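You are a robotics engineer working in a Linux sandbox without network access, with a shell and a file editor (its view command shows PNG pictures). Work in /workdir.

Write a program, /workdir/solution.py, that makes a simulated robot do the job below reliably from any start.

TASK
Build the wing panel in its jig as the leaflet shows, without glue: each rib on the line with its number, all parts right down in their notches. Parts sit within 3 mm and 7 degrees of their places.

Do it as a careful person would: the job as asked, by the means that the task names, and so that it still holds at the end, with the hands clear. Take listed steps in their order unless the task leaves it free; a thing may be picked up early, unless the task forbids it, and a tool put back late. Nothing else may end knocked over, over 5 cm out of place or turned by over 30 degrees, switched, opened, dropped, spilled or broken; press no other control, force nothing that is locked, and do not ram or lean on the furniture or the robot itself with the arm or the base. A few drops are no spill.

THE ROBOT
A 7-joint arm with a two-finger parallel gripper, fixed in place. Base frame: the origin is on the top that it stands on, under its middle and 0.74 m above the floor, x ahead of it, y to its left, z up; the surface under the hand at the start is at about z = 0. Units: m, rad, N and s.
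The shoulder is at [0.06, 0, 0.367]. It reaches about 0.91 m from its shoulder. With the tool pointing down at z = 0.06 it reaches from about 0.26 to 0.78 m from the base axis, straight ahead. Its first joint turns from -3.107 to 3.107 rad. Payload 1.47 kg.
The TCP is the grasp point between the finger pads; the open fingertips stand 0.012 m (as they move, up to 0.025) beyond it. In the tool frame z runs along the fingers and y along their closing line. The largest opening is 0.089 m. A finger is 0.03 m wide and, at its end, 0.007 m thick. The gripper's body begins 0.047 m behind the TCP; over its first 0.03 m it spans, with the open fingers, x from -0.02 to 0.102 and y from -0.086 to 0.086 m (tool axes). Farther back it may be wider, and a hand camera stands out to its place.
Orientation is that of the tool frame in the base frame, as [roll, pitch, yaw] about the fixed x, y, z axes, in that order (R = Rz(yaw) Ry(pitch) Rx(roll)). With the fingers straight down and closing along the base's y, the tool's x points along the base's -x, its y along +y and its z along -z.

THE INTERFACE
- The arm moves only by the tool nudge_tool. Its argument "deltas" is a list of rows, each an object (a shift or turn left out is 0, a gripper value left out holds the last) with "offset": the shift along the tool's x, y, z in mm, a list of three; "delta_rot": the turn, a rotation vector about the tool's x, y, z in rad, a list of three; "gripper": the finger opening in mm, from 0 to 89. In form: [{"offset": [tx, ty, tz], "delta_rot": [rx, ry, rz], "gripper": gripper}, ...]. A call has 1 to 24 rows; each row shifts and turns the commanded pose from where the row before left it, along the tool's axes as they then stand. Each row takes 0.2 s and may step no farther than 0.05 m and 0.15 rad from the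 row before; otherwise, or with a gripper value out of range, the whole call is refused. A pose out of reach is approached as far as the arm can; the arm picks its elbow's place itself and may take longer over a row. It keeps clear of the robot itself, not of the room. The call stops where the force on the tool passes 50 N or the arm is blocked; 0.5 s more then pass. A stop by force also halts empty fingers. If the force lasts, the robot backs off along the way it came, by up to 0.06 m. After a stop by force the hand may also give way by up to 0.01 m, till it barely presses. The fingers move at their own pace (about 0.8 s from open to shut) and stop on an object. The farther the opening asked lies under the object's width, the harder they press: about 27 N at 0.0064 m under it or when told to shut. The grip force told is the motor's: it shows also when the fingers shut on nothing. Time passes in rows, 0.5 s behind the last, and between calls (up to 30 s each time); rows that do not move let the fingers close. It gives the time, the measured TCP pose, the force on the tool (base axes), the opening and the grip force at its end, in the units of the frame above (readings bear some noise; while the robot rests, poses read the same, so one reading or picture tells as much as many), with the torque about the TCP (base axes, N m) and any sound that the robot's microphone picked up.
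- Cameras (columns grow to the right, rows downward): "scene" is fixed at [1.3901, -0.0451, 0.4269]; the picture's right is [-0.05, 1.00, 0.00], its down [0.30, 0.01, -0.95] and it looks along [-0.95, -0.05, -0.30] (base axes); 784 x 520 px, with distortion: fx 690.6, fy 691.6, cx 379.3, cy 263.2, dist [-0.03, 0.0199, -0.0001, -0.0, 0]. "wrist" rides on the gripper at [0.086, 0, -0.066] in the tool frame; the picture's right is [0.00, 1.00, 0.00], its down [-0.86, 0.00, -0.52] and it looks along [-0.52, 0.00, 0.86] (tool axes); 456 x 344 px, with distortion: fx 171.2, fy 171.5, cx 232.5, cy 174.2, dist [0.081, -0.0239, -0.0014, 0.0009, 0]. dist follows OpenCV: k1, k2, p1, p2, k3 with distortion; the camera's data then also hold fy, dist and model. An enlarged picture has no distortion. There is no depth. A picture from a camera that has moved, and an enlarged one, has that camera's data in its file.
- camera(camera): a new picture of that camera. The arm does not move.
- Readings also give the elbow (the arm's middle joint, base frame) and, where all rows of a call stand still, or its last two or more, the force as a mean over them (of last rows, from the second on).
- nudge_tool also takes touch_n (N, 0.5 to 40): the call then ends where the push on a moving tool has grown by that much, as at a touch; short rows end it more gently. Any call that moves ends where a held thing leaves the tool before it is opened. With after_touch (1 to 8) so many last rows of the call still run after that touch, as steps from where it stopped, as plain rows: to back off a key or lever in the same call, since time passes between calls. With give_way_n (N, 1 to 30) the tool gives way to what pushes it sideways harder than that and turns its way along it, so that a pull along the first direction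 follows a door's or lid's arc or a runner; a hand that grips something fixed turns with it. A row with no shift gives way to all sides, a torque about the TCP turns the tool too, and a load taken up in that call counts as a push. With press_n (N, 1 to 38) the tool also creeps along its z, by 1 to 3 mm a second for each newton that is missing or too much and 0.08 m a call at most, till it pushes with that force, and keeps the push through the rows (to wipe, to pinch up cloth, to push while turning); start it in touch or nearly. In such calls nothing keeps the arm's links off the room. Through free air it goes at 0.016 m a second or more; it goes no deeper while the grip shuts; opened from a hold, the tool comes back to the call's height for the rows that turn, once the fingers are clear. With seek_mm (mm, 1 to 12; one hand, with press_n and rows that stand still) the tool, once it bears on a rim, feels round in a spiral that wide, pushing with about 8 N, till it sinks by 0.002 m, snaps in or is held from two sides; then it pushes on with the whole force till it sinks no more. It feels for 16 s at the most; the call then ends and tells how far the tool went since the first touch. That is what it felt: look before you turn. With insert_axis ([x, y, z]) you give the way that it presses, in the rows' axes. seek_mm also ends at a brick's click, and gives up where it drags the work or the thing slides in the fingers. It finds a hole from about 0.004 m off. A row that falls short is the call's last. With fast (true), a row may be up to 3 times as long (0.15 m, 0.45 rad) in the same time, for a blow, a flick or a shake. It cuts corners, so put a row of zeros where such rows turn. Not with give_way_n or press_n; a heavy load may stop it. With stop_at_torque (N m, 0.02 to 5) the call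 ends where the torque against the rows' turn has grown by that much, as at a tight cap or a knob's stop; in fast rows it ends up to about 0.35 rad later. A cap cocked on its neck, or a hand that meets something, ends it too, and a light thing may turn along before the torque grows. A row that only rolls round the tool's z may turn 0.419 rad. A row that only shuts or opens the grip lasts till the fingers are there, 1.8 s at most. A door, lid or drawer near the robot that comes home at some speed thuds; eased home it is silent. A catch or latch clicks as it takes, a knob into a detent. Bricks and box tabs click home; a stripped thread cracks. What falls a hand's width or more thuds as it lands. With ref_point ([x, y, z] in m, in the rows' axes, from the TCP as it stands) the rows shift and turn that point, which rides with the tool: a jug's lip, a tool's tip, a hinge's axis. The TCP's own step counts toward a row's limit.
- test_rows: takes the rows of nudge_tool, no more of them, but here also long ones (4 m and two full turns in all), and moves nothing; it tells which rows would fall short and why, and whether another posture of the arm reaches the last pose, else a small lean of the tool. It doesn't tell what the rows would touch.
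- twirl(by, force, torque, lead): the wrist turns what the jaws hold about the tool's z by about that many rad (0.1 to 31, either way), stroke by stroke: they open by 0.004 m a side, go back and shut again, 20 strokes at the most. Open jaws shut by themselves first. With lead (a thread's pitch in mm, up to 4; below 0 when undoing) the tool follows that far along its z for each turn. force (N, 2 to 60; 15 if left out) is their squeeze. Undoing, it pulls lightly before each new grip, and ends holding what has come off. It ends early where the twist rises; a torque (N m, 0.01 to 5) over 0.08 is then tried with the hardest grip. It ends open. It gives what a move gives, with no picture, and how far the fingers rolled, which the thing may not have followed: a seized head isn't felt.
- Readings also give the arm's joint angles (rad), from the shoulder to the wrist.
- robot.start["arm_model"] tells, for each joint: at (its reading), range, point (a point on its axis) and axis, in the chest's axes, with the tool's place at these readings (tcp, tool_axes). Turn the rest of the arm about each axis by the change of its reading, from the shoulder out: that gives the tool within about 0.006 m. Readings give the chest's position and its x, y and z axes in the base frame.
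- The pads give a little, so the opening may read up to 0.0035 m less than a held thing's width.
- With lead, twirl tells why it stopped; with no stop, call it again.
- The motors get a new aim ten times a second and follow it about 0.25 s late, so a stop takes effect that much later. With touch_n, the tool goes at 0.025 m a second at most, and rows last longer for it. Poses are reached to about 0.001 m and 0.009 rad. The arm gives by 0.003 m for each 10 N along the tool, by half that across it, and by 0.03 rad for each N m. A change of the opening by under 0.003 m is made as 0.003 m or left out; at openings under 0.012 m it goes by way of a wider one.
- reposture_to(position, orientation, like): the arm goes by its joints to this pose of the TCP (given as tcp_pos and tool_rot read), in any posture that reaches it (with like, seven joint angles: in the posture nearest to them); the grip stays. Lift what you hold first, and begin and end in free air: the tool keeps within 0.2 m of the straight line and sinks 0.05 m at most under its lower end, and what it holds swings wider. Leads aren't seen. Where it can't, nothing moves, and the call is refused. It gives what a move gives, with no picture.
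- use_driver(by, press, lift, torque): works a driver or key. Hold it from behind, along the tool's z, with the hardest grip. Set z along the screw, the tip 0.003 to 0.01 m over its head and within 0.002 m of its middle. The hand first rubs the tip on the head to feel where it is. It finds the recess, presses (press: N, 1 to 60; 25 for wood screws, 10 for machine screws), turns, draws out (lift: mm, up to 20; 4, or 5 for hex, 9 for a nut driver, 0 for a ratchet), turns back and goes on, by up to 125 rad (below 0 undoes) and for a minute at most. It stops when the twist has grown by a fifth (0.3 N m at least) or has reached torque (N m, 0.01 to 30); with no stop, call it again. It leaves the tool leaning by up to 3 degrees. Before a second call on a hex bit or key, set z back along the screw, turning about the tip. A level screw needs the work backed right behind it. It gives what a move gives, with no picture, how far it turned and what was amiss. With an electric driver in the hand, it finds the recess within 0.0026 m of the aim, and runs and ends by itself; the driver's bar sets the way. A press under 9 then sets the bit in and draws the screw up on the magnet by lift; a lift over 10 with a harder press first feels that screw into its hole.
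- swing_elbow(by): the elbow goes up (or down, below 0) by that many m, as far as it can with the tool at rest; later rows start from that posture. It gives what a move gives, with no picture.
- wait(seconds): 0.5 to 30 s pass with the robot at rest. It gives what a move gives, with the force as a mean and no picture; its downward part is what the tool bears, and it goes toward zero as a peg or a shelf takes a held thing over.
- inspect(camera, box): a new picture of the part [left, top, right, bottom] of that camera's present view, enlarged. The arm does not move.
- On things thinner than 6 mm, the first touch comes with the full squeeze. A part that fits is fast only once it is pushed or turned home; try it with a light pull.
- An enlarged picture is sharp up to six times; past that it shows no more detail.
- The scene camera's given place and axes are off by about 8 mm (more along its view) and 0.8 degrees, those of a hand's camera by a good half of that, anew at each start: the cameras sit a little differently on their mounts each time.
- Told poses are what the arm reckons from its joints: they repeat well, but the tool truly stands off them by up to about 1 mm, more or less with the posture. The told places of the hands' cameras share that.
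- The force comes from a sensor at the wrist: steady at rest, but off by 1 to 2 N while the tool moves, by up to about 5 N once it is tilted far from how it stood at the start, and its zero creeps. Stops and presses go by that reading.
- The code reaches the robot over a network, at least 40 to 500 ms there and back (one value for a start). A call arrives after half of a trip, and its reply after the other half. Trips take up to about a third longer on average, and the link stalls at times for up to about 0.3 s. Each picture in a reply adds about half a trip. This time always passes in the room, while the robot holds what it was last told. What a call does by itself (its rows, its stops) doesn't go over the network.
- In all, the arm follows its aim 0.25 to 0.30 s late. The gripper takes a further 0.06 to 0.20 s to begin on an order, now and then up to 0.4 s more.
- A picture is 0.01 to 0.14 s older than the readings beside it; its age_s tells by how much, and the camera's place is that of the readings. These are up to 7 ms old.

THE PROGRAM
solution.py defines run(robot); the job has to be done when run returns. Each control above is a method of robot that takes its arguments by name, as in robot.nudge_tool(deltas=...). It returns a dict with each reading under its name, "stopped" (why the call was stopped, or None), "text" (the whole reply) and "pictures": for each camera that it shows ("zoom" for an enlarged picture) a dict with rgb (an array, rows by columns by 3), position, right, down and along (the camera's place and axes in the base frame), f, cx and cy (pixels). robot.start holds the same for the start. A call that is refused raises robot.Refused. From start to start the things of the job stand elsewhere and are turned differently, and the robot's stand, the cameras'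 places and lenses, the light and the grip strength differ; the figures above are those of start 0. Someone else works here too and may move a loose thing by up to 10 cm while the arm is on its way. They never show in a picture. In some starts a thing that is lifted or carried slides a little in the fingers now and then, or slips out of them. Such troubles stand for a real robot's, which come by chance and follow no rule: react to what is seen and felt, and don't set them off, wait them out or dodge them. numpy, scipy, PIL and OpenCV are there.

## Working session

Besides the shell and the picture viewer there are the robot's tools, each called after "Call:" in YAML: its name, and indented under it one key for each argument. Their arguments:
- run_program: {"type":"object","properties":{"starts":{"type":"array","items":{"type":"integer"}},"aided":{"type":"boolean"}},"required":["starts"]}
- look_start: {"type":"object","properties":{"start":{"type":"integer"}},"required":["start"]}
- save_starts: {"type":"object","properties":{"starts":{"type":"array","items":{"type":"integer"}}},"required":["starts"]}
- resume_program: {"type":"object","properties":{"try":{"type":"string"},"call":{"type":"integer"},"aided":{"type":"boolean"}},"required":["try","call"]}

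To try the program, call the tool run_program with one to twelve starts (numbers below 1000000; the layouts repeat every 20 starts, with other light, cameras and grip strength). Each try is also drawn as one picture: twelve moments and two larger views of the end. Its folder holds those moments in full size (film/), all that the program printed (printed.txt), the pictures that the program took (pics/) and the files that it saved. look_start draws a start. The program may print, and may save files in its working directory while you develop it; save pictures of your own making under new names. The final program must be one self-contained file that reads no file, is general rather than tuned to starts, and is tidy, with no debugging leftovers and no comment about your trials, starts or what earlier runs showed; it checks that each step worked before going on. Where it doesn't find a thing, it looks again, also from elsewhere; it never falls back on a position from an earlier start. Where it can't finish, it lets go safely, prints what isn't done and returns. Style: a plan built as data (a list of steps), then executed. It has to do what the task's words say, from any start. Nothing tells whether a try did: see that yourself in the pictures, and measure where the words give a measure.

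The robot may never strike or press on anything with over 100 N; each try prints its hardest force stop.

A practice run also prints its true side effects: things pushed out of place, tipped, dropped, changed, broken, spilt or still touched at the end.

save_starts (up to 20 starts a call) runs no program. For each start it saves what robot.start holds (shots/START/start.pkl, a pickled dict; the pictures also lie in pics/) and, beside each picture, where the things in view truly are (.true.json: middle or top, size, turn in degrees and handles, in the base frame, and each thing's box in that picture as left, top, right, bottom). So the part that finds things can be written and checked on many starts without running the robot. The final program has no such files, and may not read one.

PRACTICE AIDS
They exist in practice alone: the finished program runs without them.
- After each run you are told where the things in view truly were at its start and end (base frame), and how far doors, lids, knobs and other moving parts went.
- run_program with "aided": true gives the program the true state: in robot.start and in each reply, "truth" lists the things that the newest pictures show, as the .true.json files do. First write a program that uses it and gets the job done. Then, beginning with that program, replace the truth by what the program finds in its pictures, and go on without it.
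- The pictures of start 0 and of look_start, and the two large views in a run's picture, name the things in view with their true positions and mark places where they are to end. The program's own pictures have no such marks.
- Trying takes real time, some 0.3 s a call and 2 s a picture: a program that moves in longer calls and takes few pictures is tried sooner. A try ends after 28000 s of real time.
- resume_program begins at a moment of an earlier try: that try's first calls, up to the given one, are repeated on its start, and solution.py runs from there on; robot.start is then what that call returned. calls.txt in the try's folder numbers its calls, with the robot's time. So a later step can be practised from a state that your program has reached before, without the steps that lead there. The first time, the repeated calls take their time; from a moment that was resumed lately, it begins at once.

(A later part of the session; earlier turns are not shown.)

View /workdir/tmp/a.png

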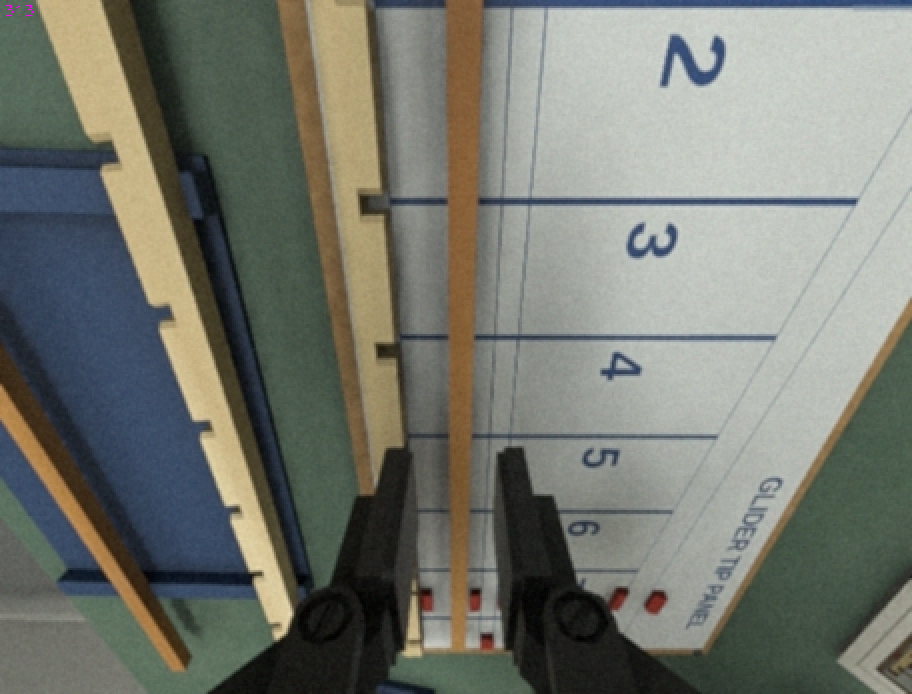

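```bash
cd /workdir && cat mk.sh mkdrop.sh && wc -l src/*.py && cat src/a_geom.py
```

```text
cd /workdir; cat src/[a-z]_*.py src/dev_log.py > solution.py; python3 -c "import solution"
cd /workdir; sh mk.sh; echo "WHICH=lambda p: $1; SHARE=$2" >> solution.py; cat src/dev_drop.py >> solution.py; python3 -c "import solution"
  252 src/a_geom.py
  259 src/b_vision.py
  162 src/c_arm.py
   28 src/d_cal.py
   32 src/dev_collect.py
   28 src/dev_drop.py
   47 src/dev_log.py
  126 src/e_find.py
  219 src/f_bench.py
  442 src/g_build.py
 1595 total
"""Builds the wing panel in its jig.

Lengths are in metres, save the drawings of the jig and the parts, which are in
millimetres. Poses are 4 x 4 matrices. The jig's frame lies on the plan, in the
middle of the spar's line: x runs from rib 1 to rib 8, y toward the trailing
edge, z up. Every part has x along its length and z = 0 at its underside.
"""
import contextlib
import functools
import itertools

import cv2
import numpy as np
from scipy import ndimage
from scipy.spatial import ConvexHull
from scipy.spatial.transform import Rotation

MM = 0.001


# ---------------------------------------------------------------- poses

def frame(position=(0, 0, 0), turn=(0, 0, 0)):
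    """The pose with this position and this rotation vector."""
    pose = np.eye(4)
    pose[:3, :3] = Rotation.from_rotvec(turn).as_matrix()
    pose[:3, 3] = position
    return pose


def inverse(pose):
    return np.linalg.inv(pose)


def carry(pose, points):
    """Points given in a pose's frame, in the frame that the pose is given in."""
    return np.asarray(points, float) @ pose[:3, :3].T + pose[:3, 3]


def step_between(start, end):
    """Shift and rotation vector from one pose to another, in the first one's axes."""
    step = inverse(start) @ end
    return np.r_[step[:3, 3], Rotation.from_matrix(step[:3, :3]).as_rotvec()]


def stepped(pose, step):
    return pose @ frame(step[:3], step[3:])


def raised(pose, height):
    return frame((0, 0, height)) @ pose


def heading_of(pose):
    return np.arctan2(pose[1, 0], pose[0, 0])


def wrapped(angle):
    return (angle + np.pi) % (2 * np.pi) - np.pi


def unit(vectors):
    return vectors / np.maximum(np.linalg.norm(vectors, axis=-1, keepdims=True), 1e-12)


def pointing_down(position, heading):
    """The tool's pose with the fingers straight down and its x along the heading."""
    return frame(position, (0, 0, heading)) @ frame(turn=(np.pi, 0, 0))


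# ---------------------------------------------------------------- shapes

class Shape:
    """A union of convex solids, each given by its corners in millimetres."""

    def __init__(self, solids, colour=None):
        self.colour = colour
        self.solids = [np.asarray(corners, float) * MM for corners in solids]
        self.corners = np.vstack(self.solids)
        hulls = [ConvexHull(corners) for corners in self.solids]
        faces = [np.unique(hull.equations.round(7), axis=0) for hull in hulls]
        most = max(map(len, faces))
        self.planes = np.array([np.resize(planes, (most, 4)) for planes in faces])
        if colour:
            self.sample_edges(hulls)

    def sample_edges(self, hulls):
        """Points along the outer edges, with each one's direction and two face normals."""
        samples = []
        for hull in hulls:
            for i, neighbours in enumerate(hull.neighbors):
                for j in neighbours[neighbours > i]:
                    normals = hull.equations[[i, j], :3]
                    if normals[0] @ normals[1] > 0.9999:
                        continue
                    a, b = hull.points[np.intersect1d(hull.simplices[i], hull.simplices[j])]
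                    length = np.linalg.norm(b - a)
                    if length < 2.5 * MM:
                        continue
                    count = int(max(2.2 * np.sqrt(length / MM), length / (5 * MM)))
                    for share in (np.arange(count) + 1) / (count + 1):
                        samples.append((a + share * (b - a), (b - a) / length, *normals))
        samples = np.array(samples)
        exposed = np.ones(len(samples), bool)
        for own, other in ((2, 3), (3, 2)):
            normal = samples[:, own]
            inward = unit(normal * np.sum(normal * samples[:, other], 1, keepdims=True)
                          - samples[:, other])
            exposed &= ~self.holds(samples[:, 0] + (0.2 * inward + 0.05 * normal) * MM)
        samples = samples[exposed]
        self.points, self.tangents, self.normals = samples[:, 0], samples[:, 1], samples[:, 2:]

    def heights(self, points):
        """How far each point lies outside each face of each solid."""
        return np.einsum('ni,spi->nsp', points, self.planes[..., :3]) + self.planes[..., 3]

    def holds(self, points, margin=0.0):
        return (self.heights(points).max(2) < margin).any(1)

    def cuts(self, starts, ends):
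        """Which of the segments pass through the shape."""
        first, last = self.heights(starts), self.heights(ends)
        with np.errstate(divide='ignore', invalid='ignore'):
            share = first / (first - last)
        enter = np.where(last < first, share, 0).max(2)
        leave = np.where(last > first, share, 1).min(2)
        beside = ((first > 0) & (last > 0)).any(2)
        return ((enter < leave) & ~beside).any(1)


def box(xs, ys, zs):
    return list(itertools.product(xs, ys, zs))


# ---------------------------------------------------------------- the kit

RIB_LINES = (np.arange(8) - 3.5) * 42
HALF_SPAN = 161
LEADING_LINE = -42.5
TRAILING_LINE = 94.7
SWEEP = np.arctan(-0.1396)
TOP_SPAR_HEIGHT = 17
PLAN_HEIGHT = 12 * MM
TEETH = list(zip(np.r_[-HALF_SPAN, RIB_LINES + 2.45], np.r_[RIB_LINES - 2.45, HALF_SPAN]))


def tooth(span, ys, tops):
    """The wood between two notches of an edge strip; its upper corners are eased."""
    return [corner for y, top in zip(ys, tops) for x, ease in zip(span, (1.5, -1.5))
            for corner in ((x, y, 0), (x, y, top - 1.5), (x + ease, y, top))]


def leading_edge():
    nose = [(-6.5, 0), (0.5, 0), (0.5, 14), (-2.5, 13), (-5.2, 11), (-6.5, 8)]
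    body = [(x, y, z) for x in (-HALF_SPAN, HALF_SPAN) for y, z in nose]
    return Shape([body] + [tooth(span, (0.5, 6.5), (14, 14)) for span in TEETH], 'wood')


def trailing_edge():
    body = [(x, y, z) for x in (-HALF_SPAN, HALF_SPAN)
            for y, top in ((-0.5, 11), (6.5, 9.5)) for z in (0, top)]
    solids = [body] + [tooth(span, (-6.5, -0.5), (11, 11)) for span in TEETH]
    sweep_back = np.array([[1, 0, 0], [np.tan(SWEEP), 1, 0], [0, 0, 1]])
    to_own_axes = frame(turn=(0, 0, -SWEEP))[:3, :3] @ sweep_back
    return Shape([np.array(solid) @ to_own_axes.T for solid in solids], 'wood')


def spar():
    return Shape([box((-HALF_SPAN, HALF_SPAN), (-4, 4), (0, 8))], 'wood')


def rib(number):
    """x runs from the spar notches toward the nose."""
    tail = -78.2 - (7 - number) * 5.86
    front = [(4.4, 1.3), (5.7, 0), (40.1, 0), (41.4, 1.3), (41.4, 13.5), (32.3, 18.8),
             (19.7, 23.4), (5.9, 25), (4.4, 23.5)]
    web = [(-4.4, 8.2), (4.4, 8.2), (4.4, 17), (-4.4, 17)]
    rear = [(-4.4, 1.3), (-5.7, 0), (tail + 1.3, 0), (tail, 1.3), (tail, 11.2),
            (tail * 2 / 3, 18.2), (tail * 0.3, 23.5), (-5.9, 25), (-4.4, 23.5)]
    return Shape([[(x, y, z) for x, z in outline for y in (-2, 2)]
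                  for outline in (front, web, rear)], 'wood')


def jig_blocks():
    """The red blocks that hold the strips; the side toward the strip is eased."""
    def block(place, turn, half_length, width, height):
        section = [(0, 0), (width, 0), (width, height), (2, height), (0, height - 2)]
        corners = [(x, y, z) for x in (-half_length, half_length) for y, z in section]
        return carry(frame((*place, 0), (0, 0, turn)), corners)

    blocks = []
    for line, half, sweep in ((LEADING_LINE, 6.5, 0), (0, 4, 0), (TRAILING_LINE, 6.5, SWEEP)):
        for end in (-1, 1):
            for side in (-1, 1):
                place = (126 * end, line + 126 * end * np.tan(sweep) + side * (half + 0.45))
                blocks.append(block(place, sweep + (side < 0) * np.pi, 7, 6, 5))
            place = (161.5 * end, line + 165 * end * np.tan(sweep))
            blocks.append(block(place, -end * np.pi / 2, half, 7, 6))
    return Shape(blocks, 'red')


BLOCKS = jig_blocks()
LINES = Shape([box((x - 1, x + 1), (-36, TRAILING_LINE - 6.5 + x * np.tan(SWEEP)), (-0.02, 0))
               for x in RIB_LINES], 'blue')
RIM = Shape([box(xs, ys, (-12, -0.1)) for xs, ys in (
    ((-185, 185), (-59, -52)), ((-185, 185), (127.5, 134)),
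    ((-185, -178), (-59, 134)), ((178, 185), (-59, 134)))], 'wood')


def fingertip_depth(opening):
    """How far the fingertips stand beyond the TCP; they swing out as they close."""
    return np.sqrt(0.055 ** 2 - (opening / 2 - 0.009) ** 2) - 0.030


@functools.lru_cache(maxsize=32)
def hand(opening):
    """The gripper in the tool's frame."""
    pad, tip = opening / 2 / MM, fingertip_depth(opening) / MM
    solids = [box((-45, 45), (-65, 65), (-150, -47))]
    for side in (-1, 1):
        solids += [box((-15, 15), (side * pad, side * (pad + 7)), (tip - 13, tip)),
                   box((-15, 15), (side * pad, side * (pad + 14)), (tip - 50, tip - 13)),
                   [(x, side * y, z) for x in (-18, 18) for y, z in
                    ((pad, tip - 42), (pad + 22, tip - 42), (pad + 54, -42), (0, -50))]]
    return Shape(solids)


class Part:
    """A part of the kit: its shape, its seat in the jig, and where it was last seen."""

    def __init__(self, name, shape, seat):
        self.name, self.shape, self.seat = name, shape, seat
        self.low, self.high = shape.corners.min(0), shape.corners.max(0)
        self.length = self.high[0] - self.low[0]
        self.middle = (self.low + self.high) / 2
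        self.width = self.high[1] - self.low[1]
        self.is_rib, self.is_spar = 'rib' in name, 'spar' in name
        self.pose = None
        self.home = None            # its pose before it was first taken
        self.left_at = None         # where the hand last let go of it, or lost it
        self.done = False


def kit():
    """The parts, in the order in which the leaflet builds them."""
    spruce = spar()
    return [Part('leading edge', leading_edge(), frame((0, LEADING_LINE * MM, 0))),
            Part('lower spar', spruce, frame()),
            Part('trailing edge', trailing_edge(), frame((0, TRAILING_LINE * MM, 0), (0, 0, SWEEP))),
            *(Part(f'rib {i + 1}', rib(i + 1), frame((x * MM, 0, 0), (0, 0, -np.pi / 2)))
              for i, x in enumerate(RIB_LINES)),
            Part('top spar', spruce, frame((0, 0, TOP_SPAR_HEIGHT * MM)))]
```

```bash
cd /workdir && cat src/g_build.py
```

```text
# ---------------------------------------------------------------- handling parts

SPARE = 14 * MM             # how much wider than a part the fingers open
HOVER = 0.04                # over a part or its seat
CARRYING_HEIGHT = 0.09      # of the TCP
ROLLING_PLACE = frame((0, 71 * MM, 0), (0, 0, SWEEP))      # on the plan, between the blocks
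ROLLING_LEAN = 0.73
ROLLING_STROKE = ((11, 0), (23, 0), (35, 5), (37, 20))      # onward and up, in mm
RIB_GRIP = -25 * MM         # behind the spar notches
TOLERANCE = 3 * MM
IN_HAND = [0.005, 0.5 * MM, 0.005, 0.005, 0.1, 0.005]      # how a held part may have slid


class Grasp:
    """A pose of the tool astride a part, which stands upright in the given axes.

    The pads meet it at a place along it, with the fingertips so far above its underside.
    """

    def __init__(self, part, axes, above, place, way, pitch, lean):
        points = carry(inverse(axes) @ part.pose, part.shape.points)
        section = points[np.abs(points[:, 0] - place) < 15 * MM]
        low, high = section.min(0), section.max(0)
        self.width = round(high[1] - low[1], 4)
        turned = frame(turn=(lean, 0, 0)) @ pointing_down((0, 0, 0), way) @ frame(turn=(0, pitch, 0))
        pads = carry(turned, (0, 0, fingertip_depth(self.width) - 8 * MM))
        lowest = carry(turned, hand(self.width + SPARE).corners)[:, 2].min()
        middle = (place - pads[0], (low[1] + high[1]) / 2 - pads[1], low[2] + above - lowest)
        self.tool = axes @ frame(middle) @ turned
        upward = (axes @ frame(turn=(lean, 0, 0)))[:3, 2]
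        self.hover = leaned_into_reach(frame(upward * HOVER) @ self.tool)
        self.depth = high[2] - low[2] - above


def twist(pose, way):
    """How far the hand's last joint is turned when the hand is lined up with the pose."""
    return abs(wrapped(heading_of(pose) + way - bearing_of(pose[:3, 3])))


def plainest_first(poses, best_place, places, pitches, leans):
    """All options (place, way, pitch, lean) for a grasp that serves at each of the poses."""
    twists = {way: max(twist(pose, way) for pose in poses) for way in (0, np.pi)}

    def cost(option):
        place, way, pitch, lean = option
        return (60 * abs(place - best_place) + 0.3 * twists[way] + 5 * (twists[way] > 2.9)
                + abs(pitch) + 10 * abs(lean))

    return sorted(itertools.product(places, twists, pitches, leans), key=cost)


def squared_up(part, held):
    """The part's pose in the tool's frame once the pads lie flat on its sides."""
    pads = np.array([0, 0, fingertip_depth(part.width) - 8 * MM])
    side = held[:3, 1] * np.sign(held[1, 1])
    turned = frame(pads, np.cross(side, (0, 1, 0))) @ frame(-pads) @ held
    return frame((0, -carry(turned, part.middle)[1], 0)) @ turned


def levelled(part):
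    """Level axes at a part, with x along it."""
    return frame(part.pose[:3, 3], (0, 0, heading_of(part.pose)))


def roll_of(part):
    """By how much a part is rolled about its length; upside down counts as a positive roll."""
    return wrapped(np.arctan2(part.pose[2, 1], part.pose[2, 2]) - np.pi / 4) + np.pi / 4


def resting(part, pose, height):
    """The pose, raised or lowered until the part's lowest corner is at that height."""
    return raised(pose, height - carry(pose, part.shape.corners)[:, 2].min())


def balance_point(part):
    """The place along a part of its centre of mass."""
    volumes = [ConvexHull(solid).volume for solid in part.shape.solids]
    return np.average([solid[:, 0].mean() for solid in part.shape.solids], weights=volumes)


class Builder:
    """Takes parts from where they lie and sets them into the jig."""

    def __init__(self, robot):
        self.arm = Arm(robot)
        self.parts = kit()
        self.bench = Bench(self.arm, self.parts)
        self.in_hand = None         # the part in the fingers,
        self.held = None            # its pose in the tool's frame,
        self.taken_from = None      # and its pose before it was taken
        self.bad_grasps = []
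        self.built = 0              # how many of the parts have been seated so far

    def can_work_at(self, part, tool, width):
        """Whether the arm gets there, with the fingers, open or shut, clear of all but the part."""
        if not (in_reach(tool) and in_reach(raised(tool, HOVER))) or any(
                np.linalg.norm((tool - bad)[:3, 3]) < 7 * MM for bad in self.bad_grasps):
            return False
        bench, back = self.bench, inverse(tool)
        points = np.vstack([carry(back @ pose, shape.points)
                            for shape, pose in bench.known(but=part) + [(BLOCKS, bench.jig)]])
        points = points[np.linalg.norm(points, axis=1) < 0.09]
        return not any(hand(opening).holds(points, 0.8 * MM).any()
                       for opening in (width, width + SPARE))

    def seating_grasp(self, part):
        """The plainest grasp that serves both for taking the part and for seating it, or None."""
        seat = self.bench.seat_of(part)
        if part.is_rib:
            above, options = 4 * MM, plainest_first(
                (part.pose, seat), RIB_GRIP, RIB_GRIP + np.arange(-10, 11) * 4 * MM,
                np.arange(-3, 4) * 0.15, np.arange(-14, 15) * 0.02)
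        else:
            above, options = 2 * MM, plainest_first(
                (part.pose, seat), 0, np.arange(-40, 41) * 3 * MM, [0], [0])
        for option in options:
            grasp = Grasp(part, part.pose, above, *option)
            if self.can_work_at(part, grasp.tool, grasp.width):
                held = squared_up(part, inverse(grasp.tool) @ part.pose)
                if self.can_work_at(part, seat @ inverse(held), grasp.width):
                    log('  grasp', np.round(option, 3))
                    return grasp
        return None

    def tipping_grasp(self, part):
        """A grasp on the edges of a rib that lies flat, at its balance point, or None."""
        if not part.is_rib or abs(part.pose[2, 1]) < 0.995:
            return None
        axes = levelled(part)
        way = 0 if part.pose[:3, 2] @ axes[:3, 1] > 0 else np.pi
        grasp = Grasp(part, axes, 0, balance_point(part), way, 0, 0)
        usable = twist(axes, way) < 2.9 and self.can_work_at(part, grasp.tool, grasp.width)
        return grasp if usable else None

    def rolling_grasp(self, part):
        """A shallow grasp on an edge strip that does not lie on its underside, or None."""
        if part.is_rib or part.is_spar or abs(roll_of(part)) < 0.7:
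            return None
        axes = part.pose @ frame(turn=(-roll_of(part), 0, 0))
        places = np.arange(-10, 11) * 4 * MM
        for option in plainest_first((axes, self.rolling_pose(part, 0)), 0, places, [0], [0]):
            grasp = Grasp(part, axes, 7.6 * MM, *option)
            if self.can_work_at(part, grasp.tool, grasp.width):
                return grasp
        return None

    def rolling_pose(self, part, lean):
        """A pose on the plan for such a strip, in which a lean to the front brings its top up."""
        jig, roll = self.bench.jig, roll_of(part)
        pose = (jig @ ROLLING_PLACE @ frame(turn=(lean, 0, 0)) @ frame(turn=(0, 0, np.pi * (roll > 0)))
                @ frame(turn=(roll, 0, 0)) @ frame(-part.middle))
        return resting(part, pose, jig[2, 3])

    def any_grasp(self, part):
        """The plainest grasp from above on a part that may lie in any way, or None."""
        axes = levelled(part)
        places = np.arange(part.low[0] + 8 * MM, part.high[0] - 8 * MM, 5 * MM) * np.hypot(*part.pose[:2, 0])
        options = plainest_first([axes], balance_point(part), places, np.arange(-3, 4) * 0.15,
                                 np.arange(-5, 6) * 0.04)
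        for above in np.array([0, 2, 5, 10]) * MM:
            for option in options:
                grasp = Grasp(part, axes, above - abs(option[3]) * 0.04, *option)
                if grasp.depth > 2 * MM and self.can_work_at(part, grasp.tool, grasp.width):
                    log('  any grasp', above, np.round(option, 3))
                    return grasp
        return None

    def approach(self, part, grasp):
        """Brings the open fingers over the part, and makes sure that it is still there."""
        arm = self.arm
        arm.travel(grasp.hover, CARRYING_HEIGHT, opening=grasp.width + SPARE)
        shot = arm.shoot(arm.wrist, room_round(part, part.pose))
        seen, edges = fit([shot], [part.shape], part.pose, [3 * MM] * 3 + [0.003, 0.003, 0.02],
                          (3, 1.5, 1), self.bench.known(but=part))
        log('  hover', round(agreement(edges), 2), np.round(step_between(part.pose, seen) / MM, 1))
        if agreement(edges) < 0.6 or apart(part, seen, part.pose) > 3 * MM:
            raise Trouble(f'the {part.name} is no longer where it was')

    def take(self, part, grasp, fallen=False):
        """Takes the part up. Beside a fallen part the fingers feel their way down to whatever
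        it lies on."""
        arm = self.arm
        self.approach(part, grasp)
        if fallen:
            arm.go(raised(grasp.tool, grasp.depth + 8 * MM))
            astride = arm.press_down(raised(grasp.tool, MM), 3) < grasp.depth - 2.5 * MM
            arm.follow([raised(arm.aim, MM)])
        else:
            astride = arm.follow([grasp.tool], touch_n=8)
        if not astride:
            self.bad_grasps.append(grasp.tool)
            raise Trouble(f'the fingers met something on their way to the {part.name}')
        arm.grip(0)
        log('  shut', arm.opening, np.round(step_between(grasp.tool, arm.at) / MM, 1), arm.force)
        self.in_hand, self.held, self.taken_from = part, inverse(arm.at) @ part.pose, part.pose
        part.home = part.pose if part.home is None else part.home
        part.pose, part.done = None, False
        if not self.holds() or (not fallen and abs(arm.opening - part.width) > 3 * MM):
            self.bad_grasps.append(grasp.tool)
            self.let_go(self.taken_from)
            raise Trouble(f'the fingers did not close on the {part.name}')
        if not fallen:
            self.held = squared_up(part, self.held)
        if not arm.follow([grasp.hover], stride=0.008):
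            raise Trouble(arm.stopped)

    def holds(self):
        return self.in_hand is not None and self.arm.opening > 1.5 * MM

    def carry_to(self, tool):
        """Carries what is held to a pose of the tool; a long strip is turned in the open."""
        arm, part = self.arm, self.in_hand
        if not part.is_rib and abs(wrapped(heading_of(tool) - heading_of(arm.aim))) > 0.5:
            open_space = (*carry(self.bench.jig, (0, -0.1, 0))[:2], CARRYING_HEIGHT)
            for turned in (arm.aim, tool):
                arm.travel(pointing_down(open_space, heading_of(turned)), CARRYING_HEIGHT)
        arm.travel(tool, CARRYING_HEIGHT)
        if not self.holds():
            raise Trouble(f'the {part.name} has slipped out of the fingers')

    def lower(self, pose, firm):
        """Lowers the held part to the pose, pressing no harder than firm; tells if it got there."""
        put = pose @ inverse(self.held)
        self.arm.go(raised(put, HOVER))
        return self.arm.press_down(put, firm) < 3 * MM

    def let_go(self, pose=None):
        """Opens the fingers and draws them up from the part, which should be at the pose."""
        arm, part = self.arm, self.in_hand
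        arm.grip(arm.opening + SPARE)
        part.pose, part.left_at, self.in_hand = pose, arm.at[:3, 3], None
        arm.go(arm.lifted_to(arm.aim[2, 3] + HOVER))

    def lay_down(self, pose):
        self.carry_to(raised(pose @ inverse(self.held), HOVER))
        self.lower(pose, 4)
        self.let_go(pose)

    def look_in_hand(self, doubt):
        """Takes the cameras' word for how the part is held, if it has slid by more than the doubt."""
        arm, bench, part = self.arm, self.bench, self.in_hand
        shots = [arm.shoot(arm.wrist, carry(arm.at, box((0, 0.11), (-0.02, 0.02), (0.005,)))),
                 *bench.from_afar(room_round(part, arm.at @ self.held, 0.03))]
        best, seen = 0.45, self.held
        for tilt, slide in itertools.product((0, -0.12, 0.12, -0.3, 0.3), (0, 6, 12, 18)):
            guess = arm.at @ frame((0, 0, slide * MM), (0, tilt, 0)) @ self.held
            for reaches in ((1.5, 1, 1), (3, 1.5, 1, 1), (6, 4, 2.5, 1.5, 1, 1)):
                pose, edges = fit(shots, [part.shape], guess, IN_HAND, reaches, bench.known())
                merit = agreement(edges, inner=1) - 0.002 * slide - 0.1 * abs(tilt)
                if merit > best:
                    best, seen = merit, squared_up(part, inverse(arm.at) @ pose)
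            if best > 0.7:
                break
        log('  in hand', round(best, 2), tilt, slide, np.round(step_between(self.held, seen) / MM, 1))
        if apart(part, seen, self.held) > doubt:
            self.held = seen

    def seat(self, part, grasp):
        """Takes the part to its seat, presses it lightly home and lets go."""
        seat = self.bench.seat_of(part)
        self.take(part, grasp)
        for doubt in (2 * MM, 0, 0):
            self.carry_to(raised(seat @ inverse(self.held), HOVER))
            self.look_in_hand(doubt)
            if self.lower(seat, 13):
                self.let_go(seat)
                return
            log('  JAM')
        self.lay_down(self.taken_from)
        self.look_over()
        raise Trouble(f'the {part.name} met something on its way down')

    def fetch(self, part, grasp):
        """Lays a part that lies awkwardly on the bare bench, or a strip back where it came from."""
        if part.is_rib or part.home is None:
            spot = self.bench.clear_spot(part) @ frame((-part.middle[0], 0, 0))
        else:
            spot = part.home
        pose = resting(part, spot @ inverse(levelled(part)) @ part.pose, spot[2, 3])
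        self.take(part, grasp, fallen=True)
        self.lay_down(pose)

    def roll_over(self, part, grasp):
        """Rolls an edge strip by a quarter turn. It is leaned onto one corner and drawn along the
        plan; on the way the fingers open a little, and the upper one pushes it over that corner."""
        arm, onward = self.arm, -(self.bench.jig @ ROLLING_PLACE)[:3, 1]
        level, leaned = (self.rolling_pose(part, lean) for lean in (0, ROLLING_LEAN))
        self.take(part, grasp, fallen=True)
        self.carry_to(raised(level @ inverse(self.held), HOVER))
        self.lower(leaned, 3)
        stroke = [frame((far * onward + (0, 0, high)) * MM) @ arm.aim for far, high in ROLLING_STROKE]
        arm.follow(stroke, arm.opening + 3.5 * MM, opening_row=2)
        self.let_go()

    def stand_up(self, part, grasp):
        """Stands a flat rib up. Held by its edges with the hand turned just past level, it tips
        onto the lower pad as the fingers open, and they then close on its faces."""
        arm, spot = self.arm, self.bench.clear_spot(part)
        self.take(part, grasp, fallen=True)
        self.carry_to(pointing_down(TIPPING_PLACE, 0))
        for angle in np.radians(np.arange(101, 110, 2)):
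            arm.go(pointing_down(TIPPING_PLACE, 0) @ frame(turn=(angle, 0, 0)))
            arm.grip(arm.opening + 4 * MM)
            arm.grip(0)
            log('  tipped', np.degrees(angle), arm.opening)
            if arm.opening < 8 * MM:
                break
        put = pointing_down(spot[:3, 3] + (0, 0, fingertip_depth(part.width)), heading_of(spot))
        arm.go(pointing_down(TIPPING_PLACE, 0), raised(put, HOVER), raised(put, 0.015))
        arm.press_down(put, 3)
        arm.follow([raised(arm.aim, MM)])
        arm.grip(arm.opening + 8 * MM)      # it drops the last bit, and is set straight again
        arm.grip(0)
        self.let_go()

    def is_seated(self, part):
        seat = self.bench.seat_of(part)
        if part.is_spar and part.pose[:3, 0] @ seat[:3, 0] < 0:
            part.pose = part.pose @ frame(turn=(0, 0, np.pi))
        log('  misfit', round(apart(part, part.pose, seat) / MM, 1))
        return apart(part, part.pose, seat) < TOLERANCE

    def install(self, part):
        """Looks at the part and brings it a step nearer to its seat, until it sits there."""
        log(part.name)
        for _ in range(6):
            self.bench.locate(part)
            part.done = self.is_seated(part)
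            if part.done:
                self.built = max(self.built, self.parts.index(part) + 1)
                self.bad_grasps.clear()
                return
            log('  roll', round(np.degrees(roll_of(part))), np.round(carry(inverse(self.bench.jig) @ part.pose, part.middle) / MM))
            self.uncover(part)
            if part.pose[2, 2] > 0.94 and (grasp := self.seating_grasp(part)):
                self.seat(part, grasp)
            elif grasp := self.tipping_grasp(part):
                self.stand_up(part, grasp)
            elif grasp := self.rolling_grasp(part):
                self.roll_over(part, grasp)
            elif grasp := self.any_grasp(part):
                self.fetch(part, grasp)
            else:
                self.make_room(part)
        raise Trouble(f'the {part.name} does not come to sit right')

    def take_back(self, part):
        """Takes a seated part back to where it first lay."""
        self.bench.locate(part)
        if not (grasp := self.seating_grasp(part)):
            raise Trouble(f'the fingers cannot get at the {part.name}')
        self.take(part, grasp)
        self.lay_down(part.home)

    def uncover(self, part):
        """Takes off the parts that were built over this one."""
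        for later in self.parts[:self.parts.index(part):-1]:
            if later.done and not (later.is_rib and part.is_rib):
                self.take_back(later)

    def make_room(self, part):
        """Takes out the seated rib that stands closest beside a part that cannot be grasped."""
        def gap(other):
            return np.abs(carry(inverse(other.pose) @ part.pose, part.shape.points)[:, 1]).min()

        ribs = [other for other in self.parts if other.is_rib and other.done]
        if not ribs or min(map(gap, ribs)) > 0.02:
            raise Trouble(f'the fingers cannot get at the {part.name}')
        self.take_back(min(ribs, key=gap))

    def look_over(self):
        """Checks that the parts that have been seated still sit right, and seats them again if not."""
        bench, shots = self.bench, []
        for line in (-0.02, 0.07):
            shots += bench.close_ups(carry(bench.jig, [(-0.165, line, 0.01), (0.165, line, 0.01)]), 0.055)
        shots += bench.from_afar(carry(bench.jig, RIM.corners))
        for part in self.parts:
            if part.done:
                pose, edges = fit(shots, [part.shape], part.pose, LOOSE, (3, 1.5, 1, 1), bench.known(but=part))
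                log('  over', part.name, round(agreement(edges), 2), round(agreement(edges, 1), 2), round(apart(part, pose, bench.seat_of(part)) / MM, 1))
                part.done = agreement(edges) > 0.5 and apart(part, pose, bench.seat_of(part)) < TOLERANCE + MM
        for part in self.parts[:self.built]:
            if not part.done:
                self.install(part)

    def clear_hand(self):
        """Puts back what is still held, or else sets it down where it is; lifts the hand clear."""
        arm = self.arm
        if self.holds():
            with contextlib.suppress(Trouble):
                self.lay_down(self.taken_from)
        with contextlib.suppress(Trouble):
            if self.holds():
                arm.follow([raised(arm.aim, 0.03 - arm.aim[2, 3])], stride=0.005, touch_n=4)
                self.let_go()
            if self.in_hand:
                self.in_hand.left_at, self.in_hand = arm.at[:3, 3], None
            arm.go(arm.lifted_to(LOOKING_HEIGHT))


# ---------------------------------------------------------------- the plan

TRIES = 5


def make_plan(builder):
    """The steps of the job, as pairs of a name and an action."""
    return [('find the jig', builder.bench.find_jig),
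            ('measure the jig', builder.bench.measure_jig),
            *((f'seat the {part.name}', functools.partial(builder.install, part))
              for part in builder.parts),
            ('look the panel over', builder.look_over)]


def carry_out(builder, name, action):
    """Tries a step a few times, and tells whether it is done."""
    for _ in range(TRIES):
        try:
            action()
            return True
        except Trouble as trouble:
            log('TROUBLE', trouble)
            print(f'Trying to {name}: {trouble}.')
            builder.clear_hand()
    return False


def execute(builder, plan):
    while plan and carry_out(builder, *plan[0]):
        plan.pop(0)
    builder.clear_hand()
    if plan:
        print('Not done:', '; '.join(name for name, _ in plan) + '.')
    else:
        print('The wing panel is built.')


def run(robot):
    builder = Builder(robot)
    execute(builder, make_plan(builder))
```

```bash
cd /workdir && cat src/e_find.py src/f_bench.py
```

```text
# ---------------------------------------------------------------- finding parts

LOOSE = np.array([0.01, 0.01, 0.01, 0.05, 0.05, 0.1])     # spread of a pose that is barely known
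STRIP_LEVEL = 0.018


def unexplained(shot, known):
    """The shot's likeness to wood, less a half; zero where known things are in the picture."""
    covered = np.any([shot.mask(*thing) for thing in (shot.gripper, *known)], axis=0)
    return np.where(covered, 0, likeness(shot.rgb, 'wood') - 0.5)


def strips(shot, known):
    """The two ends of each straight strip of wood that the known things do not explain."""
    wood = ndimage.binary_opening(unexplained(shot, known) > 0, np.ones((2, 2)))
    level = shot.grid(STRIP_LEVEL, MM)
    wood = sample(wood.astype(np.float32), shot.project(level)[0]) > 0.5
    patches, count = ndimage.label(cv2.dilate(wood.astype(np.uint8), np.ones((11, 11))))
    headings = np.radians(np.arange(0, 180, 0.5))
    sideways = np.array([-np.sin(headings), np.cos(headings), 0 * headings])
    found = []
    for patch in range(1, count + 1):
        points = level[wood & (patches == patch)]
        for _ in range(12):
            if not 200 < len(points) < 40000:
                break
            points_mean = points.mean(0)
            bins = ((points[::3] - points_mean) @ sideways / MM + 1000).astype(int)
            votes = ndimage.gaussian_filter1d(
                np.array([np.bincount(column, minlength=2000) for column in bins.T], float), 4)
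            turn, offset = np.unravel_index(votes.argmax(), votes.shape)
            aside = np.abs((points - points_mean) @ sideways[:, turn] - (offset - 999.5) * MM)
            band, points = points[aside < 13 * MM], points[aside > 15 * MM]
            axis = np.cross(sideways[:, turn], (0, 0, 1))
            band = band[np.argsort(band @ axis)]
            run = max(np.split(band, np.flatnonzero(np.diff(band @ axis) > 22 * MM) + 1), key=len)
            ends = run.mean(0) + np.outer((run[[0, -1]] - run.mean(0)) @ axis, axis)
            if np.linalg.norm(ends[1] - ends[0]) > 0.07:
                found.append(ends)
    whole = [traced_on(shot, ends) for ends in found]
    return found + [ends for ends, piece in zip(whole, found) if np.abs(ends - piece).max() > 0.02]


def traced_on(shot, ends):
    """The strip drawn out at both ends as far as the shot shows wood, known or not."""
    wood = likeness(shot.rgb, 'wood')
    steps = np.arange(0, 0.26, MM)[:, None]
    farthest = []
    for end, outward in zip(ends, unit(ends - ends[::-1])):
        line = end + steps * outward
        bare = sample(wood, shot.project(line)[0][None])[0] < 0.5
        farthest.append(line[ndimage.binary_opening(bare, np.ones(8)).argmax()])
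    return np.array(farthest)


def wholly_seen(shot, ends):
    """Whether the shot shows a little more than the strip at both of its ends."""
    beyond = ends + 6 * MM * unit(ends - ends[::-1])
    pixels = shot.project(beyond)[0]
    return (shot.within(pixels).all()
            and not sample(shot.mask(*shot.gripper).astype(np.float32), pixels[None]).any())


def still_there(shot, part):
    """Whether the shot shows wood where the part was last seen."""
    mask = shot.mask(part.shape, part.pose) & ~shot.mask(*shot.gripper)
    return likeness(shot.rgb, 'wood')[mask].sum() > 0.5 * max(mask.sum(), 100)


def guesses(shot, ends, parts):
    """For each way in which one of the parts could lie along the strip: the part, and poses
    at several heights that all look like the strip in the shot."""
    span = ends[1] - ends[0]
    pixel = shot.project(ends.mean(0)[None])[0]
    for part in parts:
        if abs(part.length - np.linalg.norm(span)) > 0.12 * part.length:
            continue
        rolls = np.radians([0, 90, 180, 270] + [115, 140, 165, 195] * (not part.is_rib))
        for turn, roll in [(0, 0)] if part.is_spar else itertools.product((0, np.pi), rolls):
            turned = (frame(turn=(0, 0, np.arctan2(span[1], span[0]) + turn))
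                      @ frame(turn=(roll, 0, 0)) @ frame(-part.middle))
            half_height = carry(turned, part.shape.corners)[:, 2].max()
            yield part, [frame(shot.on_level(pixel, floor + half_height)[0]) @ turned
                         for floor in np.arange(0, 0.043, 0.006)]


def best_match(shots, options, known):
    """Fits the options (part, poses) to the shots; gives the best part, its pose and how well
    it agrees."""
    evidence = [unexplained(shot, known) for shot in shots]

    def wood_covered(option):
        return sum(wood[shot.mask(option[0].shape, option[1])].sum()
                   for shot, wood in zip(shots, evidence))

    def likeliest(part, poses):
        return max(poses, key=lambda pose: wood_covered((part, pose)))

    fitted = []
    for part, poses in options:
        pose = likeliest(part, poses)
        pose = likeliest(part, [pose @ frame((shift * MM, 0, 0)) for shift in range(-18, 19, 3)])
        pose, edges = fit(shots, [part.shape], pose, LOOSE, (6, 4, 2.5, 1.5, 1), known)
        fitted.append((part, pose, agreement(edges), agreement(edges, inner=1)))
    most = max([1, *map(wood_covered, fitted)])

    def merit(option):
        return wood_covered(option) / most + option[3] + 0.02 * option[1][2, 2]

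    log('      ', *(f'| {o[0].name} {wood_covered(o):.0f} {np.round(o[2:], 2)} {np.round(o[1][2, :3], 2)} {np.degrees(heading_of(o[1])):.0f}' for o in sorted(fitted, key=merit)[::-1][:3]))
    return max(fitted, key=merit, default=(None, None, 0))[:3]


def one_of_each(parts):
    return list({id(part.shape): part for part in reversed(parts)}.values())


def upright_if_square(part, pose):
    """A spar is the same on each of its four sides: takes the lowest as its underside."""
    if not part.is_spar:
        return pose
    rolls = (pose @ frame(part.middle, (roll, 0, 0)) @ frame(-part.middle)
             for roll in np.arange(4) * np.pi / 2)
    return max(rolls, key=lambda rolled: rolled[2, 2])


# ---------------------------------------------------------------- keeping track of things

LOOKING_HEIGHT = 0.16       # of the TCP
TIPPING_PLACE = np.array([0.45, 0.10, 0.28])    # where the hand has room to turn past level
LEAFLET_LINE = 0.14         # beyond this y of the jig's frame the hand keeps high


def ends_of(part, pose):
    return carry(pose, [(x, *part.middle[1:]) for x in (part.low[0], part.high[0])])


def room_round(part, pose, margin=0.015):
    return carry(pose, box(*zip(part.low - margin, part.high + margin)))


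def apart(part, pose, other):
    """How far the part's corners are, at the most, from where they are in another pose."""
    corners = part.shape.corners
    return np.linalg.norm(carry(pose, corners) - carry(other, corners), axis=1).max()


def bare_bench(shot, jig, part):
    """A grid of points on the bench's level, and how far the bare bench reaches round each.

    Bare bench has the colour that surrounds the jig, and is all of a piece with it.
    """
    level = shot.grid(0, 2 * MM)
    pixels = shot.project(level)[0]
    seen = shot.within(pixels, 2)
    rgb = cv2.GaussianBlur(shot.rgb, (0, 0), 1.2)
    hue = sample(rgb / (rgb.sum(-1, keepdims=True) + 1), pixels)
    x, y = np.moveaxis(carry(inverse(jig), level)[..., :2], -1, 0)
    outside = np.maximum(np.abs(x) - RIM.corners[:, 0].max(), RIM.corners[:, 1].min() - y)
    surround = seen & (outside > 4 * MM) & (outside < 24 * MM) & (y < 0.1)
    if surround.sum() < 200:
        return level, np.zeros(seen.shape)
    bare = np.linalg.norm(hue - np.median(hue[surround], axis=0), axis=2) < 0.02
    itself = ndimage.binary_dilation(shot.mask(part.shape, part.pose), iterations=4)
    bare |= sample(itself.astype(np.float32), pixels) > 0.5
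    pieces = ndimage.label(ndimage.median_filter(bare, 3) & seen)[0]
    bare = (pieces > 0) & np.isin(pieces, pieces[surround])
    return level, ndimage.distance_transform_edt(np.pad(bare, 1))[1:-1, 1:-1] * 2 * MM


def bare_spots(shot, jig, part):
    """Poses in easy reach where the bench has room for the part and for the fingers."""
    level, room = bare_bench(shot, jig, part)
    line = np.outer(np.linspace(-0.5, 0.5, 15) * part.length, (1, 0, 0))
    distance = np.linalg.norm((level - SHOULDER)[..., :2], axis=2)
    usable = (room > 0.04) & (distance > 0.27) & (distance < 0.68) & (level[..., 0] > 0.24)
    spots = []
    for middle in level[::5, ::5][usable[::5, ::5]]:
        for turn in (0.5, 0.35, 0.65, 0.2, 0.8):
            spot = frame(middle, (0, 0, bearing_of(middle) + turn * np.pi))
            cells = (carry(spot, line) - level[0, 0])[:, 1::-1].T / (2 * MM)
            if ndimage.map_coordinates(room, cells, order=0).min() > 0.03:
                spots.append(spot)
    return spots


class Bench:
    """Finds the jig and the parts, and remembers where they are."""

    def __init__(self, arm, parts):
        self.arm, self.parts = arm, parts
        self.jig = None
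        self.scene_usable = False

    def known(self, but=None):
        """The shapes and poses of the wooden things whose places are known."""
        return [(RIM, self.jig)] + [(part.shape, part.pose) for part in self.parts
                                    if part.pose is not None and part is not but]

    def seat_of(self, part):
        return self.jig @ part.seat

    def find_jig(self):
        arm = self.arm
        arm.go(arm.lifted_to(0.40))
        arm.raise_elbow((0.45, -0.08, 0.40), 0)
        for x, y in ((0.45, -0.15), (0.45, 0.15), (0.35, -0.35), (0.55, -0.3), (0.35, 0.35)):
            arm.go(drawn_into_reach(pointing_down((x, y, 0.38), 0)), opening=0)
            shot = arm.shoot(arm.wrist, box((x - 0.3, x + 0.23), (y - 0.3, y + 0.3), (0,)))
            self.jig = spot_jig(shot)
            if self.jig is not None:
                balance_white(shot, self.jig)
                return
        raise Trouble('the jig is nowhere to be seen')

    def measure_jig(self):
        """Views the jig from several sides, for its pose and for the cameras' mounts."""
        arm, shots = self.arm, []
        board = carry(self.jig, np.array(box((-210, 210), (-85, 155), (0,))) * MM)
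        for turn, distance, lean in ((0, 0.32, 0), (-1, 0.32, 0), (-1, 0.13, 0), (-0.5, 0.13, 0),
                                     (-0.5, 0.22, 0.4), (-0.5, 0.22, -0.4), (-0.5, 0.30, 0)):
            toward = pointing_down(carry(self.jig, (0, 0.02, 0)), heading_of(self.jig) + turn * np.pi)
            arm.go(drawn_into_reach(toward @ frame(turn=(lean, 0, 0)) @ frame((0, 0, -distance))))
            shots.append(arm.shoot(arm.wrist, board))
        jig, agreed = calibrate(shots, self.jig, [0.03, 0.03, MM, 0.001, 0.001, 0.05])
        if agreed < 0.6:
            raise Trouble('the views of the jig do not agree')
        self.jig = jig
        shot = arm.shoot(arm.scene, board)
        balance_white(shot, jig)
        self.scene_usable = calibrate([shot], jig, [1e-6] * 6)[1] > 0.6
        log('jig', np.round(step_between(np.eye(4), self.jig), 4), round(agreed, 2), self.scene_usable)

    def from_afar(self, points):
        """The scene camera's picture of the points, if it can be relied on."""
        return [self.arm.shoot(self.arm.scene, points)] if self.scene_usable else []

    def straighten_arm(self):
        """Brings the elbow back up if it has wandered to one side."""
        arm = self.arm
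        if abs(arm.joints[2]) > 0.45:
            place = (*carry(self.jig, (0, -0.2, 0))[:2], 0.2)
            heading = heading_of(self.jig) - np.pi / 2
            arm.travel(pointing_down(place, heading), 0.2)
            arm.raise_elbow(place, heading)

    def look_down(self, points, height=LOOKING_HEIGHT, aside=(0, 0, 0)):
        """Brings the hand camera over the points, with the hand turned away from the leaflet."""
        self.straighten_arm()
        arm, forward = self.arm, -self.jig[:3, 1]
        depth = np.ptp(points @ forward)
        height = max(height, depth / 0.95 - 0.04)
        eye = (points.min(0) + points.max(0)) / 2 + aside
        eye = eye + forward * max(depth / 2 - 0.2 * (height + 0.04), 0)
        tcp = eye - forward * arm.wrist_on_tool[0, 3]
        pose = pointing_down((*tcp[:2], height), np.arctan2(forward[1], forward[0]))
        arm.travel(drawn_into_reach(pose), LOOKING_HEIGHT)

    def close_ups(self, ends, half_width=0.03):
        """Pictures of a strip from one side and from straight above; a long one in two halves."""
        along = unit((ends[1] - ends[0]) * (1, 1, 0))
        across = np.cross(along, (0, 0, 1))
        if abs(across @ self.jig[:3, 1]) > 0.7:
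            across *= -np.sign(across @ self.jig[:3, 1])
        else:
            across *= np.sign(across @ (self.jig[:3, 3] - ends[0]))
        pieces = np.linspace(*ends, 3 if np.linalg.norm(ends[1] - ends[0]) > 0.2 else 2)
        around = [np.array([end + 0.018 * a * along + half_width * b * across
                            for end in piece for a in (-1, 1) for b in (-1, 1)])
                  for piece in zip(pieces, pieces[1:])]
        shots = []
        for aside in (0.1, 0):
            self.look_down(np.vstack(around), aside=aside * across)
            shots += [self.arm.shoot(self.arm.wrist, points) for points in around]
        return shots

    def accounted_for(self, ends):
        """Whether a strip of wood is just a side of a part whose place is known."""
        points = np.linspace(*ends, 9)
        return any(shape.holds(carry(inverse(pose), points), 12 * MM).mean() > 0.75
                   for shape, pose in self.known()[1:])

    def search_round(self, x, y, height):
        """Finds the parts that lie near a place in the jig's frame and are not known there."""
        area = carry(self.jig, box((x - 0.24, x + 0.24), (y - 0.17, y + 0.17), (0,)))
        self.look_down(area, height)
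        overview, shots = self.arm.shoot(self.arm.wrist, area), []
        for ends in strips(overview, self.known()):
            middle = carry(inverse(self.jig), ends.mean(0))
            loose = [part for part in self.parts if part.pose is None
                     or not (part.done or part.is_spar or still_there(overview, part))]
            options = list(guesses(overview, ends, one_of_each(loose)))
            if (options and abs(middle[0] - x) < 0.18 and middle[1] < LEAFLET_LINE
                    and wholly_seen(overview, ends) and not self.accounted_for(ends)):
                if not shots or not all(wholly_seen(shot, ends) for shot in shots):
                    shots = self.close_ups(ends)
                part, pose, agreed = best_match(shots, options, self.known())
                log('  identify', np.round(ends.mean(0), 3), part.name, round(agreed, 2))
                if agreed > 0.65:
                    part.pose = upright_if_square(part, pose)

    def search(self, part):
        """Looks over the bench until the part is found, and notes the others on the way."""
        if part.left_at is not None:
            self.search_round(*carry(inverse(self.jig), part.left_at)[:2], 0.26)
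        for shift, height in ((0, 0.30), (-0.12, 0.28), (0.1, 0.24)):
            if part.pose is not None:
                return
            for x, y in ((0, -0.09), (-0.28, -0.01), (0.28, -0.03)):
                if any(other.pose is None for other in self.parts):
                    self.search_round(x, y + shift, height)
        if part.pose is None:
            for other in self.parts:        # one of them may have been mistaken for it
                other.pose = other.pose if other.done else None
            raise Trouble(f'the {part.name} is nowhere to be seen')

    def clear_spot(self, part):
        """A pose on the bare bench, in easy reach, with room for the part and the fingers."""
        spots = []
        for x, y in ((0.28, -0.14), (0, -0.2), (-0.25, -0.15)):
            area = carry(self.jig, box((x - 0.24, x + 0.24), (y - 0.17, y + 0.17), (0,)))
            self.look_down(area, 0.30)
            spots += bare_spots(self.arm.shoot(self.arm.wrist, area), self.jig, part)
            if spots:
                return min(spots, key=lambda spot: np.linalg.norm(spot[:2, 3] - TIPPING_PLACE[:2]))
        raise Trouble('there is no bare spot on the bench')

    def refit(self, part, shots):
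        """Refines the part's pose in new shots; forgets the pose if they do not show the part."""
        pose, edges = fit(shots, [part.shape], part.pose, LOOSE, (5, 3, 1.5, 1, 1), self.known(but=part))
        agreed = agreement([found for found in edges if found.shot.camera is self.arm.wrist])
        log('  refit', part.name, np.round([agreement([e]) for e in edges], 2), np.round(step_between(part.pose, pose) / MM, 1))
        part.pose = pose if agreed > 0.7 else None

    def locate(self, part):
        """Takes a fresh look at the part, wherever it has got to."""
        if part.pose is not None:
            shots = self.close_ups(ends_of(part, part.pose))
            if apart(part, part.pose, self.seat_of(part)) < 0.02:
                shots += self.from_afar(room_round(part, part.pose))
            self.refit(part, shots)
        if part.pose is None:
            self.search(part)
```

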